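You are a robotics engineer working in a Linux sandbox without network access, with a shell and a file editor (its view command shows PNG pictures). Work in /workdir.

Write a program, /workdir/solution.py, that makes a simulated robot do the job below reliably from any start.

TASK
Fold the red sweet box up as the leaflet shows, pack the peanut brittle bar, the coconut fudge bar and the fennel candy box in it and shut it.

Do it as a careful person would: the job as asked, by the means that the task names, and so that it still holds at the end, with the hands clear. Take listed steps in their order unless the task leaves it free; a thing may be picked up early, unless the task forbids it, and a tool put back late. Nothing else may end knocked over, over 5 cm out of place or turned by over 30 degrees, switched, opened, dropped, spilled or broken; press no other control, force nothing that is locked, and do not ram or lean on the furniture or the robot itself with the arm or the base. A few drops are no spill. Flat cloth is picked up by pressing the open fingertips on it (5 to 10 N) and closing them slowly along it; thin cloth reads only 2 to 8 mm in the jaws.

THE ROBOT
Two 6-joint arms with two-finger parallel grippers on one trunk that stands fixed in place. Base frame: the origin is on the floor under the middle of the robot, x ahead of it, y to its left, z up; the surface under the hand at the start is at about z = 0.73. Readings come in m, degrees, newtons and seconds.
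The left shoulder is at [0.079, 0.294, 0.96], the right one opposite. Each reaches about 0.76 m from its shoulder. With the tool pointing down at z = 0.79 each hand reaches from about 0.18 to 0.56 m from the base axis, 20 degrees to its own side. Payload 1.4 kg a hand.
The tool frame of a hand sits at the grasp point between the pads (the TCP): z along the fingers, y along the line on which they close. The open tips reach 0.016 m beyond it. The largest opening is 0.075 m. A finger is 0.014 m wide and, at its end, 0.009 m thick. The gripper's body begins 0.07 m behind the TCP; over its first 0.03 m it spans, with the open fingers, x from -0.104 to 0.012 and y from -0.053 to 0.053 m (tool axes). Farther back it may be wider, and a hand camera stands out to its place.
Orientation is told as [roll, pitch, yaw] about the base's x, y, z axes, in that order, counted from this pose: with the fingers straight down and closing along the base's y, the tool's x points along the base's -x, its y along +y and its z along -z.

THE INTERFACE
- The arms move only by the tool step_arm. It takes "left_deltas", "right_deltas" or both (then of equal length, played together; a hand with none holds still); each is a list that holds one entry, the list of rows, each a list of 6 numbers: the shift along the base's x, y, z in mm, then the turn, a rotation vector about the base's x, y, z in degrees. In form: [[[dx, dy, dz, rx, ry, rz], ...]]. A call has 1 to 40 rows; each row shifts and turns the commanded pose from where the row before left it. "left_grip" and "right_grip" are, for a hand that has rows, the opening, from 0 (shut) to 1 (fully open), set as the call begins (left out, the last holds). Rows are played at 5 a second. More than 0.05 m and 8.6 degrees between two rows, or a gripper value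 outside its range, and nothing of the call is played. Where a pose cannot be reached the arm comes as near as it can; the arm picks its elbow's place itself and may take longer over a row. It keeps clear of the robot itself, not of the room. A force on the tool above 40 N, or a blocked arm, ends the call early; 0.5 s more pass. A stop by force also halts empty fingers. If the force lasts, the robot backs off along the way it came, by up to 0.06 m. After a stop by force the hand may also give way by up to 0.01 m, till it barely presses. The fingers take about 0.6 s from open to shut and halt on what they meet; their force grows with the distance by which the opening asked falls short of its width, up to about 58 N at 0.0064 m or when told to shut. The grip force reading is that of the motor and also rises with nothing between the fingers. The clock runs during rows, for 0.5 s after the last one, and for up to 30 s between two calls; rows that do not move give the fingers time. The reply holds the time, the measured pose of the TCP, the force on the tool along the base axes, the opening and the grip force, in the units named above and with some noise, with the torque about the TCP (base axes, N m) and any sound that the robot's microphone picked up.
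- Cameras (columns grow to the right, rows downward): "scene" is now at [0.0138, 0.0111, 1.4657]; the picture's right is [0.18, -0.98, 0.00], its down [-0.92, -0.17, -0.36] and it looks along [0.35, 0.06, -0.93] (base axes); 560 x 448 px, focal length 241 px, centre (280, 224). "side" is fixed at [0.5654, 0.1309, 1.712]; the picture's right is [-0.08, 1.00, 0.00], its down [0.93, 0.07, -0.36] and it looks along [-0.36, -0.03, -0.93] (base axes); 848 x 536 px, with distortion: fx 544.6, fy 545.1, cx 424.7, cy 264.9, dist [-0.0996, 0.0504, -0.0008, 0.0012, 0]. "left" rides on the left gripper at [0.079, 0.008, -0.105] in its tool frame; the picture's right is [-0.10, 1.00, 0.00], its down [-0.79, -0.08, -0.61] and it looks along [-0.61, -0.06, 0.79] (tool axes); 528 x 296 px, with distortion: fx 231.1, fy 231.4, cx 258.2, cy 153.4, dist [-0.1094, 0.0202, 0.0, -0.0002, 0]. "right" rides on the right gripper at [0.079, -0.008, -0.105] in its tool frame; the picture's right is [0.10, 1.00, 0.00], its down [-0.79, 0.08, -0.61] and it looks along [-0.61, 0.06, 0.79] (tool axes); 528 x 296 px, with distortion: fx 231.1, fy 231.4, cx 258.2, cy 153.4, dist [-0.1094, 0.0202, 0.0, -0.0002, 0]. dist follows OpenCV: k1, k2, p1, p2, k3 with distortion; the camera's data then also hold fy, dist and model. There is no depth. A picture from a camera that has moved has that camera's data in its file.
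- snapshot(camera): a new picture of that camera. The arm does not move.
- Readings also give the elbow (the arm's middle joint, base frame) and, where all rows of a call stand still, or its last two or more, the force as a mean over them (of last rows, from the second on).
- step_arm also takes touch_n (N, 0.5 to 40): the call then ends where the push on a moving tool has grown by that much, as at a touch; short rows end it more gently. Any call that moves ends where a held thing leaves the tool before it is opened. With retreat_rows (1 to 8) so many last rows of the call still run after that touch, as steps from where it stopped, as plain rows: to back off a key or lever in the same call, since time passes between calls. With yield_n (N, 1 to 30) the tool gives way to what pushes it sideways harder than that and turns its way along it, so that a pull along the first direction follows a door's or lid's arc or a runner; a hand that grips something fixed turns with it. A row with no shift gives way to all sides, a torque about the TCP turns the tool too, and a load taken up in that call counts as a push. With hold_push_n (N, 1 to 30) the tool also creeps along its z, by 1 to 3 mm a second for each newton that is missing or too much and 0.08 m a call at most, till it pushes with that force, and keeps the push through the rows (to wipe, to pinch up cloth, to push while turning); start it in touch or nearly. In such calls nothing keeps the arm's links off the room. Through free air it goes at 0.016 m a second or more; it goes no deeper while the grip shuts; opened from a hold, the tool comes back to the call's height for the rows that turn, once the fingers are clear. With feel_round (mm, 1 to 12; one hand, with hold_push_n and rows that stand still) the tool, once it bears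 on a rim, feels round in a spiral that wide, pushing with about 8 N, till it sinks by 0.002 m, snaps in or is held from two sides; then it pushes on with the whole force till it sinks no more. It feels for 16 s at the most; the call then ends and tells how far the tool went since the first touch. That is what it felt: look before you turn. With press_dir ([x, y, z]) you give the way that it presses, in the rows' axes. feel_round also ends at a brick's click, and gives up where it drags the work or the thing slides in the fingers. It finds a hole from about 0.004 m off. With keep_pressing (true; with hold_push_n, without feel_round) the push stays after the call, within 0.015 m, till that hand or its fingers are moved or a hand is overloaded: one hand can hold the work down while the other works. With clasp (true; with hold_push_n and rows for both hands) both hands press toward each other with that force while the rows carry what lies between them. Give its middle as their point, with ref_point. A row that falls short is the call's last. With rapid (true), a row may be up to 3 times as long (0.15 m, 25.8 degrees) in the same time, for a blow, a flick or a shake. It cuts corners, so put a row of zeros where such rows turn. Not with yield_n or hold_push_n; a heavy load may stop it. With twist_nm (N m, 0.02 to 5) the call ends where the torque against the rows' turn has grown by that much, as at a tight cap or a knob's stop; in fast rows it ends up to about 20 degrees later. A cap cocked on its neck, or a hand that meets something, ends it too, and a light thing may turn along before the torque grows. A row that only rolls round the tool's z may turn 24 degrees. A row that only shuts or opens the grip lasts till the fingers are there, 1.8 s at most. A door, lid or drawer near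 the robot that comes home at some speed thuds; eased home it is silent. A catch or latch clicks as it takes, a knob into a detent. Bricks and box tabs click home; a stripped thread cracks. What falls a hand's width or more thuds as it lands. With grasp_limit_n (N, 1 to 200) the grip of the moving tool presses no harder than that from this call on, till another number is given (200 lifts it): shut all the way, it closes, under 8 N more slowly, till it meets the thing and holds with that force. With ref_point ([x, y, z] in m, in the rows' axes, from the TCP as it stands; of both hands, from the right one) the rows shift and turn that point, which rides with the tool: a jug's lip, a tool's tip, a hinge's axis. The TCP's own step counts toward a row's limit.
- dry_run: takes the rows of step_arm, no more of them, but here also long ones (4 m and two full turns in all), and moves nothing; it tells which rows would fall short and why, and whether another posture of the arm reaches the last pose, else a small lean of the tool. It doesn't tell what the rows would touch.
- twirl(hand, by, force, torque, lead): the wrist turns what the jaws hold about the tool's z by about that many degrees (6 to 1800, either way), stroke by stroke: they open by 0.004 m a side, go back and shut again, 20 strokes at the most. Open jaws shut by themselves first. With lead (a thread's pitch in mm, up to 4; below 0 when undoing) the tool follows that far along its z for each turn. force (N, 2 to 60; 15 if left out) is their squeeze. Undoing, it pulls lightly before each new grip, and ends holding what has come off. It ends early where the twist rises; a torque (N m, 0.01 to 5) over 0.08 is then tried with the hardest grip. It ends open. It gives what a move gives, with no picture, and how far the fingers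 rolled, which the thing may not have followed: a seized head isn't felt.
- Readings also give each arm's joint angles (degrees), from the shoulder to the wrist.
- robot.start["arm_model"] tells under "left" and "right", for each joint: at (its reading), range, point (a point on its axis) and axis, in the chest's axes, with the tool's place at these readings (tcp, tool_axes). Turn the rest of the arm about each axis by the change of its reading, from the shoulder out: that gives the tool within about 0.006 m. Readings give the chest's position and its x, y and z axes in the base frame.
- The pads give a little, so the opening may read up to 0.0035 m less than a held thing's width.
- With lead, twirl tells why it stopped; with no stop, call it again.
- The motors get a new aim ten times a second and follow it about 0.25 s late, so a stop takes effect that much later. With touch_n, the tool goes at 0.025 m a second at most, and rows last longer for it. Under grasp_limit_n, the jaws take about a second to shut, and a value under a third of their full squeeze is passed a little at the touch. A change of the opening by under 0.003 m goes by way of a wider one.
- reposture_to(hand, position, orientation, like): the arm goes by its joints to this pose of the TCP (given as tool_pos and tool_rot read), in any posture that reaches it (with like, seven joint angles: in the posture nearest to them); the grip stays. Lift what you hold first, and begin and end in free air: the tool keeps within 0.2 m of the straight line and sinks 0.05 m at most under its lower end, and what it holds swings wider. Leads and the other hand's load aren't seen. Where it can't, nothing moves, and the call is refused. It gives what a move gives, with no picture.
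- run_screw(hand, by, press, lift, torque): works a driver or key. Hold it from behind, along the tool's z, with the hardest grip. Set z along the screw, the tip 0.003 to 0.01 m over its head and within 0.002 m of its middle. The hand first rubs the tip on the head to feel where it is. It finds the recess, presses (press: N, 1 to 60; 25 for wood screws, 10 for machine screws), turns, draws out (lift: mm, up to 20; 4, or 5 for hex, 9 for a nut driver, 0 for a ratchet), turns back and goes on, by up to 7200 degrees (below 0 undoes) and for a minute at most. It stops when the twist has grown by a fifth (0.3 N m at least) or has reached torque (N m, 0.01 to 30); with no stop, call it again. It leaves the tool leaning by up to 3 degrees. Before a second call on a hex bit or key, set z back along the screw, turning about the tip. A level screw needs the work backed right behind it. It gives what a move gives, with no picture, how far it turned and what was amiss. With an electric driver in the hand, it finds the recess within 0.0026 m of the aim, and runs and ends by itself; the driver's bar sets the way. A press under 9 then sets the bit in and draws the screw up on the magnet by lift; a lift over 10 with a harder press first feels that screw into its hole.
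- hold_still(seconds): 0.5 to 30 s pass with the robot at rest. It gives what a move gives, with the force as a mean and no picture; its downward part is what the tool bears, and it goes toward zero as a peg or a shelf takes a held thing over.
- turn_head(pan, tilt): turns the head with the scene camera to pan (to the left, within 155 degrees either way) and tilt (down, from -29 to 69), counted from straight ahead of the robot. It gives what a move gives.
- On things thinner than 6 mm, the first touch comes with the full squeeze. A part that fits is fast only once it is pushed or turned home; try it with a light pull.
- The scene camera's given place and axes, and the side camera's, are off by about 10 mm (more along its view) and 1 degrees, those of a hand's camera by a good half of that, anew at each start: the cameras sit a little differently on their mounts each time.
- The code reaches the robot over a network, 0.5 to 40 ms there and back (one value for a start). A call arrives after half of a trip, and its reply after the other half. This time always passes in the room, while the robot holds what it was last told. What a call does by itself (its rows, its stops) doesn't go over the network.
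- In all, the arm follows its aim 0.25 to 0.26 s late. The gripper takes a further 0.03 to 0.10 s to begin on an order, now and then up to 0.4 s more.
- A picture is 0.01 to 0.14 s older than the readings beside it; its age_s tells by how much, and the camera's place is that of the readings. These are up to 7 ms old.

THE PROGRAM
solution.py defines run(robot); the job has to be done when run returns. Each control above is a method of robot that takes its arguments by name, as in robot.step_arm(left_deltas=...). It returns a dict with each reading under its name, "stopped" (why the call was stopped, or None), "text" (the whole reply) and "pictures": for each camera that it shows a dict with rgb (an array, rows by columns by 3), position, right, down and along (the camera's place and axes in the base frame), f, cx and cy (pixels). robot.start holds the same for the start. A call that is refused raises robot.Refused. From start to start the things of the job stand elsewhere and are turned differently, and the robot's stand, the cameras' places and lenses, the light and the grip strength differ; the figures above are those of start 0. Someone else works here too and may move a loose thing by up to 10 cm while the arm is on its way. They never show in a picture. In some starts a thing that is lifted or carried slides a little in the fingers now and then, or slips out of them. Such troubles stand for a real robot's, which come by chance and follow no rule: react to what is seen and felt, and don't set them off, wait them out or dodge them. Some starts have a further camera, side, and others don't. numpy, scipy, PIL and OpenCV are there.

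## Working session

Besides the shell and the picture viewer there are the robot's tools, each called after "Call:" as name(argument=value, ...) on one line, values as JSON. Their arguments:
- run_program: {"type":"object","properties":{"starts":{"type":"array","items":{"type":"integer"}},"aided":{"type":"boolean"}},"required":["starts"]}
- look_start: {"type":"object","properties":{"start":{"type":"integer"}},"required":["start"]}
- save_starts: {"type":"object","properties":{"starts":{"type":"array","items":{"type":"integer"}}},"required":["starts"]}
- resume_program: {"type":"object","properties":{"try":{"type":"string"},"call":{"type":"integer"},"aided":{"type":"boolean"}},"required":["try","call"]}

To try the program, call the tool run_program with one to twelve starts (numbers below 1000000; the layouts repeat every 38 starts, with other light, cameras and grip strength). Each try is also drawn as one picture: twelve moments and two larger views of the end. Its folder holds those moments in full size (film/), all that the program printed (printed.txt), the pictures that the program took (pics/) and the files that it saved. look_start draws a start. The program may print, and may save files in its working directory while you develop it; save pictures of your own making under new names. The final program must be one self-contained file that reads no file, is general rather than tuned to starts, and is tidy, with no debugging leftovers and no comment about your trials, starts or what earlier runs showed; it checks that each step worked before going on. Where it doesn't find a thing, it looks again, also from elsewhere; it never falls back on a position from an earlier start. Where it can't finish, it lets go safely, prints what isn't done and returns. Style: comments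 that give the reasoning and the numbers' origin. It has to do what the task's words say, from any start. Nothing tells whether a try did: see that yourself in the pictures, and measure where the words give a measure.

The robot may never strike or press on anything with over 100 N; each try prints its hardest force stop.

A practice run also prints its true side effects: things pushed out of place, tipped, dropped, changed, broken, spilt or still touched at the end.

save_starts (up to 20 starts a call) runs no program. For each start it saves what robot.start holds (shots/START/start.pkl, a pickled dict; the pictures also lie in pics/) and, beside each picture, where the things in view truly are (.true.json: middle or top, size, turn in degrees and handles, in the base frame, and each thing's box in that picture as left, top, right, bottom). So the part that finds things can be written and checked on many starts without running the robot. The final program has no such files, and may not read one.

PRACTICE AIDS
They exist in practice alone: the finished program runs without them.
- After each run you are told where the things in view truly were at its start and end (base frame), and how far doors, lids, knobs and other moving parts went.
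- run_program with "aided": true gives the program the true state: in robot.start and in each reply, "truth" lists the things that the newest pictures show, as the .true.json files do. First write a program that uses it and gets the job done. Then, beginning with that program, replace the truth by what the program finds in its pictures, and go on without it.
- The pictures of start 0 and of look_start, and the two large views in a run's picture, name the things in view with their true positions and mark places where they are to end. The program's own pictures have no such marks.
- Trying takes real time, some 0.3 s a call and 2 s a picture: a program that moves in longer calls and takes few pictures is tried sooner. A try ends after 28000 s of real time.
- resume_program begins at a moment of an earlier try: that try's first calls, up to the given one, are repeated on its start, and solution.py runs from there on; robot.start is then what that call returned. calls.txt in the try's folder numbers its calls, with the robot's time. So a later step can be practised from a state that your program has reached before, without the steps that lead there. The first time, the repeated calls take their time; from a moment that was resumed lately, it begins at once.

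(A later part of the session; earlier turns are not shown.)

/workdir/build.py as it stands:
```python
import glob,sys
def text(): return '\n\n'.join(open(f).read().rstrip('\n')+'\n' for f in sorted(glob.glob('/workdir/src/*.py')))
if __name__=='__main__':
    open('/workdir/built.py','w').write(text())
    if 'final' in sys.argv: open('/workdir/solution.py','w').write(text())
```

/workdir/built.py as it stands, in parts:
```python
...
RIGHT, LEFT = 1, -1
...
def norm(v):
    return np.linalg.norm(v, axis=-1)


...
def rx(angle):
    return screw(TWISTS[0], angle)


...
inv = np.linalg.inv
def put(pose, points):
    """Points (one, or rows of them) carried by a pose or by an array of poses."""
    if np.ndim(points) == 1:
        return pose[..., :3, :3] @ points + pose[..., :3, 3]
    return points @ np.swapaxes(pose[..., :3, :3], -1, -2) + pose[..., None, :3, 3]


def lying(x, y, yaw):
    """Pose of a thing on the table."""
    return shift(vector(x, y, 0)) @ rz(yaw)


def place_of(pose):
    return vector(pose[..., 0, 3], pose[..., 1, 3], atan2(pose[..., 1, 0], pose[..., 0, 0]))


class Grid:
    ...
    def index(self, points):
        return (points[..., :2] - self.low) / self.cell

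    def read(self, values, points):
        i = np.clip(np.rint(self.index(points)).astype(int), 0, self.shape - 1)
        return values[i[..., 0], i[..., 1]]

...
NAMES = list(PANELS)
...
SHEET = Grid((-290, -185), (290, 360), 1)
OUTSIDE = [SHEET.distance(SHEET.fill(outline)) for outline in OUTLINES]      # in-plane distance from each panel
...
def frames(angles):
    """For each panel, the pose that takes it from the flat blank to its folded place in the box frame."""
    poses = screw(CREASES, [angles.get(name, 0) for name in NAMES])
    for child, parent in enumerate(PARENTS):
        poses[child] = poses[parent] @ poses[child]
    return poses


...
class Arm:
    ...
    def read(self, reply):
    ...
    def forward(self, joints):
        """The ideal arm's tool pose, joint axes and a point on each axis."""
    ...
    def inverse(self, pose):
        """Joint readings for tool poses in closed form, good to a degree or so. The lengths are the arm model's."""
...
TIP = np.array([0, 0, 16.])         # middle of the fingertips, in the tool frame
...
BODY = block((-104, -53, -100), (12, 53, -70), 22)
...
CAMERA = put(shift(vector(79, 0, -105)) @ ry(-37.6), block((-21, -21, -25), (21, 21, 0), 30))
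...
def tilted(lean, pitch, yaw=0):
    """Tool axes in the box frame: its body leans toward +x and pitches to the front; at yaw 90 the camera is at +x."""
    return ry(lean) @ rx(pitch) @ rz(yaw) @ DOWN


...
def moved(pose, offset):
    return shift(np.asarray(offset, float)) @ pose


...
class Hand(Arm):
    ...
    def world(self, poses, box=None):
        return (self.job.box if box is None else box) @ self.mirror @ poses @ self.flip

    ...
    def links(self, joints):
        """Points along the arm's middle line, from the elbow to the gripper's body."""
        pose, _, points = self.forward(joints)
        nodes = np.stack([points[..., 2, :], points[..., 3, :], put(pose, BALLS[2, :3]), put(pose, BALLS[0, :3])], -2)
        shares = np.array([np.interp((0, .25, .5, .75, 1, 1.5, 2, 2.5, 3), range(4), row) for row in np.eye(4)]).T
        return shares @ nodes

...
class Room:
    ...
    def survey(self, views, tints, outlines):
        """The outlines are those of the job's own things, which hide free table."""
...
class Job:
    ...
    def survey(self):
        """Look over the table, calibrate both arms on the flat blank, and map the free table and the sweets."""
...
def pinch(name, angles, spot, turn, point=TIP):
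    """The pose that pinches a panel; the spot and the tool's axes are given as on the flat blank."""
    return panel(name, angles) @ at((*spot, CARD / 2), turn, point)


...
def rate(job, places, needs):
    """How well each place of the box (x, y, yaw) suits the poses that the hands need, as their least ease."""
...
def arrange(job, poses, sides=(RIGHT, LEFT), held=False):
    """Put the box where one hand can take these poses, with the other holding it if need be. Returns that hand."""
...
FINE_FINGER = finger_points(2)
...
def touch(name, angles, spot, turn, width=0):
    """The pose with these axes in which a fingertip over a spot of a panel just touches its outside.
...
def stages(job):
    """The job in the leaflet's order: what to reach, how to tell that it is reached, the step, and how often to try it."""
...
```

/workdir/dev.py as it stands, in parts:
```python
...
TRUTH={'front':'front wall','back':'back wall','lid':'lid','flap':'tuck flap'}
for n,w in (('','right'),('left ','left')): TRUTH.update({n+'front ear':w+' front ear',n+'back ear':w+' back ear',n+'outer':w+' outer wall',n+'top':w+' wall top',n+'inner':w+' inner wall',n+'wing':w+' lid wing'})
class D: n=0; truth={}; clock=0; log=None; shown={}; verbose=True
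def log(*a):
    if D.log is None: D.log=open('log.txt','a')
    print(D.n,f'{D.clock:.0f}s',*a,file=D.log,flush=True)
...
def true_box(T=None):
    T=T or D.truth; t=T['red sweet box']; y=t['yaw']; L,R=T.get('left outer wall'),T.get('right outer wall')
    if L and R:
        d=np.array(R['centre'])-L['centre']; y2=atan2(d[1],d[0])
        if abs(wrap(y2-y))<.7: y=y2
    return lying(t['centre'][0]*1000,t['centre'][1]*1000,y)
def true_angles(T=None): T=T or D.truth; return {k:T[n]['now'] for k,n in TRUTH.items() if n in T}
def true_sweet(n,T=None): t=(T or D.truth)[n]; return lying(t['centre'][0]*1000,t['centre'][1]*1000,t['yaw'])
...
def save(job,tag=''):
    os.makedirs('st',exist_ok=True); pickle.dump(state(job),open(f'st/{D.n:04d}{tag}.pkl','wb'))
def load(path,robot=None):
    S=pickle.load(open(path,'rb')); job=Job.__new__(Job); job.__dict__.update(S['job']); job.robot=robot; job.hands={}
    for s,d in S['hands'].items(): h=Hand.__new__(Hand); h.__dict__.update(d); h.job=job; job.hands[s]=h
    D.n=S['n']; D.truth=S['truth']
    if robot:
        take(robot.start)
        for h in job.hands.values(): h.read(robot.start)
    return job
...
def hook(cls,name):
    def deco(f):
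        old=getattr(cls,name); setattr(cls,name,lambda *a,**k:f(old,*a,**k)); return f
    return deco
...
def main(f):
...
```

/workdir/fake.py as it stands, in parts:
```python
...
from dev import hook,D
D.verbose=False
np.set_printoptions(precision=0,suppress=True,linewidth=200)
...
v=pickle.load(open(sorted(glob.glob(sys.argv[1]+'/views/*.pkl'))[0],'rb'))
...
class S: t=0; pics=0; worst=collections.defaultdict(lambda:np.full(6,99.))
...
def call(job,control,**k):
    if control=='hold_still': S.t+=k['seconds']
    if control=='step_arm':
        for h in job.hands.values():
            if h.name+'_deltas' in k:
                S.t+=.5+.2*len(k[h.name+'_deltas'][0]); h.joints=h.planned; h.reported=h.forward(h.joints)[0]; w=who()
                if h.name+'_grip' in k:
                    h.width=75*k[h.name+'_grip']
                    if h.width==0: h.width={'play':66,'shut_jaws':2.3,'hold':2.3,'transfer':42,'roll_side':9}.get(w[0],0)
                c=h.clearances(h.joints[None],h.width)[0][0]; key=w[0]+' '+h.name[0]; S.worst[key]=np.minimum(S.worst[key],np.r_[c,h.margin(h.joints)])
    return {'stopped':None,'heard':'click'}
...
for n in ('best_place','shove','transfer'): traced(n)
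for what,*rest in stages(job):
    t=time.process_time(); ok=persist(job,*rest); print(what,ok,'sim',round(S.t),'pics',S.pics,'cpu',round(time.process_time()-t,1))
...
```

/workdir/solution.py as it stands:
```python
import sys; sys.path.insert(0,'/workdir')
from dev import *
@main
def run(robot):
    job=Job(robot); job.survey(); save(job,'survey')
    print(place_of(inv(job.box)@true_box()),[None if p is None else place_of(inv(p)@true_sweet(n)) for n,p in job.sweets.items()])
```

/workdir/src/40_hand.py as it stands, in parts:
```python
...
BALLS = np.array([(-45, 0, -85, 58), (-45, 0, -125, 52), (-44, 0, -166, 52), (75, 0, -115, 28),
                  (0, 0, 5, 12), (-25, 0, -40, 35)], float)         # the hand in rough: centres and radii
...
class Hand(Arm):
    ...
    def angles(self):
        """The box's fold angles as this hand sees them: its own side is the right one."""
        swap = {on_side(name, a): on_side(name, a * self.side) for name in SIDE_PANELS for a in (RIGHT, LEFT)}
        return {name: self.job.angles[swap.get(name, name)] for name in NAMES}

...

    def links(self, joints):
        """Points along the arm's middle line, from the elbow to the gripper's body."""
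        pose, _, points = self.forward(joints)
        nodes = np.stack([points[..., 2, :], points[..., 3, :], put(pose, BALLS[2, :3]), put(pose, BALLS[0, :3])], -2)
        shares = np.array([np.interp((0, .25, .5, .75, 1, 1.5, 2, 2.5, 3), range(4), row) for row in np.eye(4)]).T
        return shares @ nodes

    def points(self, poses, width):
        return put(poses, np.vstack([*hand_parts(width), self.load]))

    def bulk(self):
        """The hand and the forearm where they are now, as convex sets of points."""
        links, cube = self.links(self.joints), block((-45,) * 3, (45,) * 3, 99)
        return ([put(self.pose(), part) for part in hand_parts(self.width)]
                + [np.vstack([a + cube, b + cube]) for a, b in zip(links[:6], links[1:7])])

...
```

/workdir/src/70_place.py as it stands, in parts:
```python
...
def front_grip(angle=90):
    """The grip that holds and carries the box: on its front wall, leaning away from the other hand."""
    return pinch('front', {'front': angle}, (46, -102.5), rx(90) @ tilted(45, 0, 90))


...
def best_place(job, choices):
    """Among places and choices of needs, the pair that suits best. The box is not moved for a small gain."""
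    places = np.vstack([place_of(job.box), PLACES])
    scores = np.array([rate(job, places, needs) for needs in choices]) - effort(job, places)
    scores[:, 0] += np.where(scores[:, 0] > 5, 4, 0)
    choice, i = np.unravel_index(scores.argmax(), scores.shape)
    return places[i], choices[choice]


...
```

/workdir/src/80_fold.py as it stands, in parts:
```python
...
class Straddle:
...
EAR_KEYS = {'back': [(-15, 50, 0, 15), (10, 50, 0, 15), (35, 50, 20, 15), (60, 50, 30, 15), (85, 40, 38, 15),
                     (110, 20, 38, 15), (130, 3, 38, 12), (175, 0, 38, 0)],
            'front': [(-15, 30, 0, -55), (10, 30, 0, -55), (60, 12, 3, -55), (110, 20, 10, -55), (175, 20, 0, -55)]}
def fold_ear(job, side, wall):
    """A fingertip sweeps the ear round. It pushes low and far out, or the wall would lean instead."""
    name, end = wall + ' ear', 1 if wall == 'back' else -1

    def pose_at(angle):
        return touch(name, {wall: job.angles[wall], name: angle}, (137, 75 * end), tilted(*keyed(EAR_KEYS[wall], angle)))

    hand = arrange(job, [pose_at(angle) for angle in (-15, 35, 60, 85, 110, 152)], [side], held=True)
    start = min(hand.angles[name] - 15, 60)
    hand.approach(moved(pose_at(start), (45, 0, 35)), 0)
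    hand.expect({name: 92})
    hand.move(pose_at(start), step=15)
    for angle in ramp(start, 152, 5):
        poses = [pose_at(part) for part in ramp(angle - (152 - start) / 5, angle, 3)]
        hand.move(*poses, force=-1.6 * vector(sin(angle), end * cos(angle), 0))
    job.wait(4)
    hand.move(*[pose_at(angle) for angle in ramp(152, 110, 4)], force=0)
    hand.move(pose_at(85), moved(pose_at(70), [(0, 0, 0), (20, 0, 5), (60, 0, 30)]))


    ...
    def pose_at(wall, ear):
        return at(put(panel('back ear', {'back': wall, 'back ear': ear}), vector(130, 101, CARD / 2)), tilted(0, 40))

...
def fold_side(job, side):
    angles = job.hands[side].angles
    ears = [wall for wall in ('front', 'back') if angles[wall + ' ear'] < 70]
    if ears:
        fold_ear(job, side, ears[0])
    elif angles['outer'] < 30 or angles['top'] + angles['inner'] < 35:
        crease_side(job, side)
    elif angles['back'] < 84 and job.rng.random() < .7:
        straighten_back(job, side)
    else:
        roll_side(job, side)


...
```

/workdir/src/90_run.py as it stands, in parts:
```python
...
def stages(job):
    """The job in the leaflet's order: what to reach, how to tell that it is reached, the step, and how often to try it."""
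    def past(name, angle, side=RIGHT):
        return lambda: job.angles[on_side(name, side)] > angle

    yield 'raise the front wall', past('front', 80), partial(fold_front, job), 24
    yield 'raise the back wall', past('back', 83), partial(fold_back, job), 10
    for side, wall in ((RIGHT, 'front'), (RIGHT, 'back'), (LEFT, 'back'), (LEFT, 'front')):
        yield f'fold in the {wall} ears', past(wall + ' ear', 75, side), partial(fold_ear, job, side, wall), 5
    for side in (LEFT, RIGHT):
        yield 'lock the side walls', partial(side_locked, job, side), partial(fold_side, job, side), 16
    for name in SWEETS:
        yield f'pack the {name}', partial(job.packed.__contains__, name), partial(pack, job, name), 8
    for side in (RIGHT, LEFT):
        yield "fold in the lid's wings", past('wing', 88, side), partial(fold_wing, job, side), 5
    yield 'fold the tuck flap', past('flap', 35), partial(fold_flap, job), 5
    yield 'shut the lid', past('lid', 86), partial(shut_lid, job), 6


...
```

```bash
cd /workdir; cat > t39.py <<'E'
from dev import *
np.set_printoptions(precision=0)
job=load(glob.glob('runs/088_start3/st/*survey.pkl')[0]); R,L=job.hands[1],job.hands[-1]
box=lying(410,-110,-92); A={'front':90,'back':87,'front ear':92}
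def dist(P,A,skip):
    out=[]
    for n,pose,o in zip(NAMES,inv(frames(A)),OUTSIDE):
        if n not in skip: f=put(pose,P); out.append((round(np.hypot(np.maximum(SHEET.read(o,f),0),f[:,2]-1.5).min()-1.5),n))
    return sorted(out)[:3]
for x in (46,53):
  G=pinch('front', {'front': 90}, (x, -103.5), rx(90) @ tilted(45, 0, 90)); print(dist(put(G,np.vstack([FINE_FINGER+Y*17,(FINE_FINGER+Y*17)*(1,-1,1),BODY,CAMERA])),A,['front']))
  b=L.links(L.inverse(L.world(G,box)))
  for K in ((85, 40, 38, 15),(110,20,38,15),(130,3,38,12),(130,16,38,12),(152,0,38,6),(152,14,38,6),(152,20,38,6),(152,20,40,15)):
    P=touch('back ear', {**A,'back ear':K[0]}, (137, 75), tilted(*K[1:])); a=R.links(R.inverse(R.world(P,box)))
    print(x,K,put(P,TIP),norm(a[:,None]-b).min().round(),dist(put(P,np.vstack([FINE_FINGER,FINE_FINGER*(1,-1,1),BODY,CAMERA])),{**A,'back ear':K[0]},['back ear','base']))
E
python3 t39.py
```

```text
[(11, 'front ear'), (39, 'base'), (52, 'inner')]
46 (85, 40, 38, 15) [105.  14.  20.] 250.0 [(9, 'outer'), (12, 'front ear'), (26, 'front')]
46 (110, 20, 38, 15) [84. 12. 20.] 193.0 [(-1, 'front ear'), (12, 'outer'), (14, 'front')]
46 (130, 3, 38, 12) [69. 16. 20.] 146.0 [(-1, 'front ear'), (9, 'front'), (14, 'wing')]
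46 (130, 16, 38, 12) [67. 18. 20.] 173.0 [(-1, 'front ear'), (11, 'wing'), (17, 'front')]
46 (152, 0, 38, 6) [53. 29. 19.] 130.0 [(3, 'wing'), (5, 'lid'), (16, 'front ear')]
46 (152, 14, 38, 6) [52. 31. 19.] 163.0 [(1, 'wing'), (5, 'lid'), (6, 'front ear')]
46 (152, 20, 38, 6) [52. 31. 19.] 175.0 [(1, 'wing'), (2, 'front ear'), (7, 'lid')]
46 (152, 20, 40, 15) [52. 31. 19.] 166.0 [(1, 'wing'), (2, 'front ear'), (10, 'lid')]
[(6, 'front ear'), (39, 'base'), (52, 'inner')]
53 (85, 40, 38, 15) [105.  14.  20.] 257.0 [(9, 'outer'), (12, 'front ear'), (26, 'front')]
53 (110, 20, 38, 15) [84. 12. 20.] 200.0 [(-1, 'front ear'), (12, 'outer'), (14, 'front')]
53 (130, 3, 38, 12) [69. 16. 20.] 153.0 [(-1, 'front ear'), (9, 'front'), (14, 'wing')]
53 (130, 16, 38, 12) [67. 18. 20.] 180.0 [(-1, 'front ear'), (11, 'wing'), (17, 'front')]
53 (152, 0, 38, 6) [53. 29. 19.] 137.0 [(3, 'wing'), (5, 'lid'), (16, 'front ear')]
53 (152, 14, 38, 6) [52. 31. 19.] 170.0 [(1, 'wing'), (5, 'lid'), (6, 'front ear')]
53 (152, 20, 38, 6) [52. 31. 19.] 182.0 [(1, 'wing'), (2, 'front ear'), (7, 'lid')]
53 (152, 20, 40, 15) [52. 31. 19.] 173.0 [(1, 'wing'), (2, 'front ear'), (10, 'lid')]
```

```bash
cd /workdir; python3 - <<'E'
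p='src/80_fold.py'; s=open(p).read()
s=s.replace("(110, 20, 38, 15), (130, 3, 38, 12), (175, 0, 38, 0)]","(110, 24, 38, 15), (130, 20, 38, 12), (175, 20, 38, 4)]")
s=s.replace("ears = [wall for wall in ('front', 'back')","ears = [wall for wall in ('back', 'front')")
open(p,'w').write(s)
p='src/70_place.py'; s=open(p).read()
s=s.replace("(46, -102.5)","(50, -103)")
open(p,'w').write(s)
p='src/90_run.py'; s=open(p).read()
s=s.replace("((RIGHT, 'front'), (RIGHT, 'back'), (LEFT, 'back'), (LEFT, 'front'))","((RIGHT, 'back'), (RIGHT, 'front'), (LEFT, 'back'), (LEFT, 'front'))")
open(p,'w').write(s)
p='fake.py'; s=open(p).read()
s=s.replace("S.worst[key]=np.minimum","S.worst[key]=(c[3]<-5 and print('        tight',key,put(h.aim,TIP),place_of(job.box)) or 0)+np.minimum")
open(p,'w').write(s)
E
python3 build.py; python3 fake.py runs/088_start3 -w 2>&1 | uniq | head -120
```

```text
      shoved to [ 394. -154.  -47.]
      shoved to [ 389. -121.  -60.]
      place [300. -60.  30.] ['left'] [10.]
raise the front wall True sim 119 pics 8 cpu 16.2
      place [330. -80. -24.] ['right', 'left'] [6.]
      moved peanut brittle bar [240. 320.   0.]
      moved fennel candy box [280. 440. 120.]
      place [ 285. -100.  -24.] ['right', 'left'] [12.]
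      place [ 300. -100.   18.] ['right'] [12.]
raise the back wall True sim 309 pics 24 cpu 16.5
      place [ 330. -120.   18.] ['right', 'left'] [10.]
trouble: the right arm cannot reach
      place [ 330. -120.   18.] ['right', 'left'] [10.]
trouble: the right arm cannot reach
      place [ 330. -120.   18.] ['right', 'left'] [10.]
trouble: the right arm cannot reach
      place [ 330. -120.   18.] ['right', 'left'] [10.]
trouble: the right arm cannot reach
      place [ 330. -120.   18.] ['right', 'left'] [10.]
trouble: the right arm cannot reach
fold in the back ears False sim 485 pics 46 cpu 25.0
travel l [37. 29. 60.  9. 91. 18.]
travel r [27.  9. 51. 24. 64.  1.]
shove r [-4. -1. 60. 20. 99.  7.]
play r [-4. -1. 60. 14.  5. 21.]
scoop l [ 6. -1. 60. 31. 99. 28.]
shut_jaws l [24.  4. 60. 35. 99. 28.]
overfold l [ 2. -1. 60. 14. 88. 20.]
carry l [40. -1. 60. 19. 89. 50.]
release l [43. 10. 60. 14. 85. 46.]
transfer l [-0. -1. 60. 13. 99. 21.]
hold r [40. -1. 60. 48. 99. 11.]
carry r [37. -1. 60.  4. 99. 10.]
retreat r [41. -1. 60.  5. 99.  6.]
hold l [39. -1. 60. 19. 99. 46.]
arrange l [38. -1. 60. 18. 99. 46.]
scoop r [ 2. -1. 60. 66. 99. 22.]
shut_jaws r [20.  5. 60. 72. 99. 22.]
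overfold r [14. -1. 60. 29. 99. 13.]
retreat l [41. -1. 50. 10. 62. 40.]
release r [38.  2. 60. 99. 99. 34.]
```

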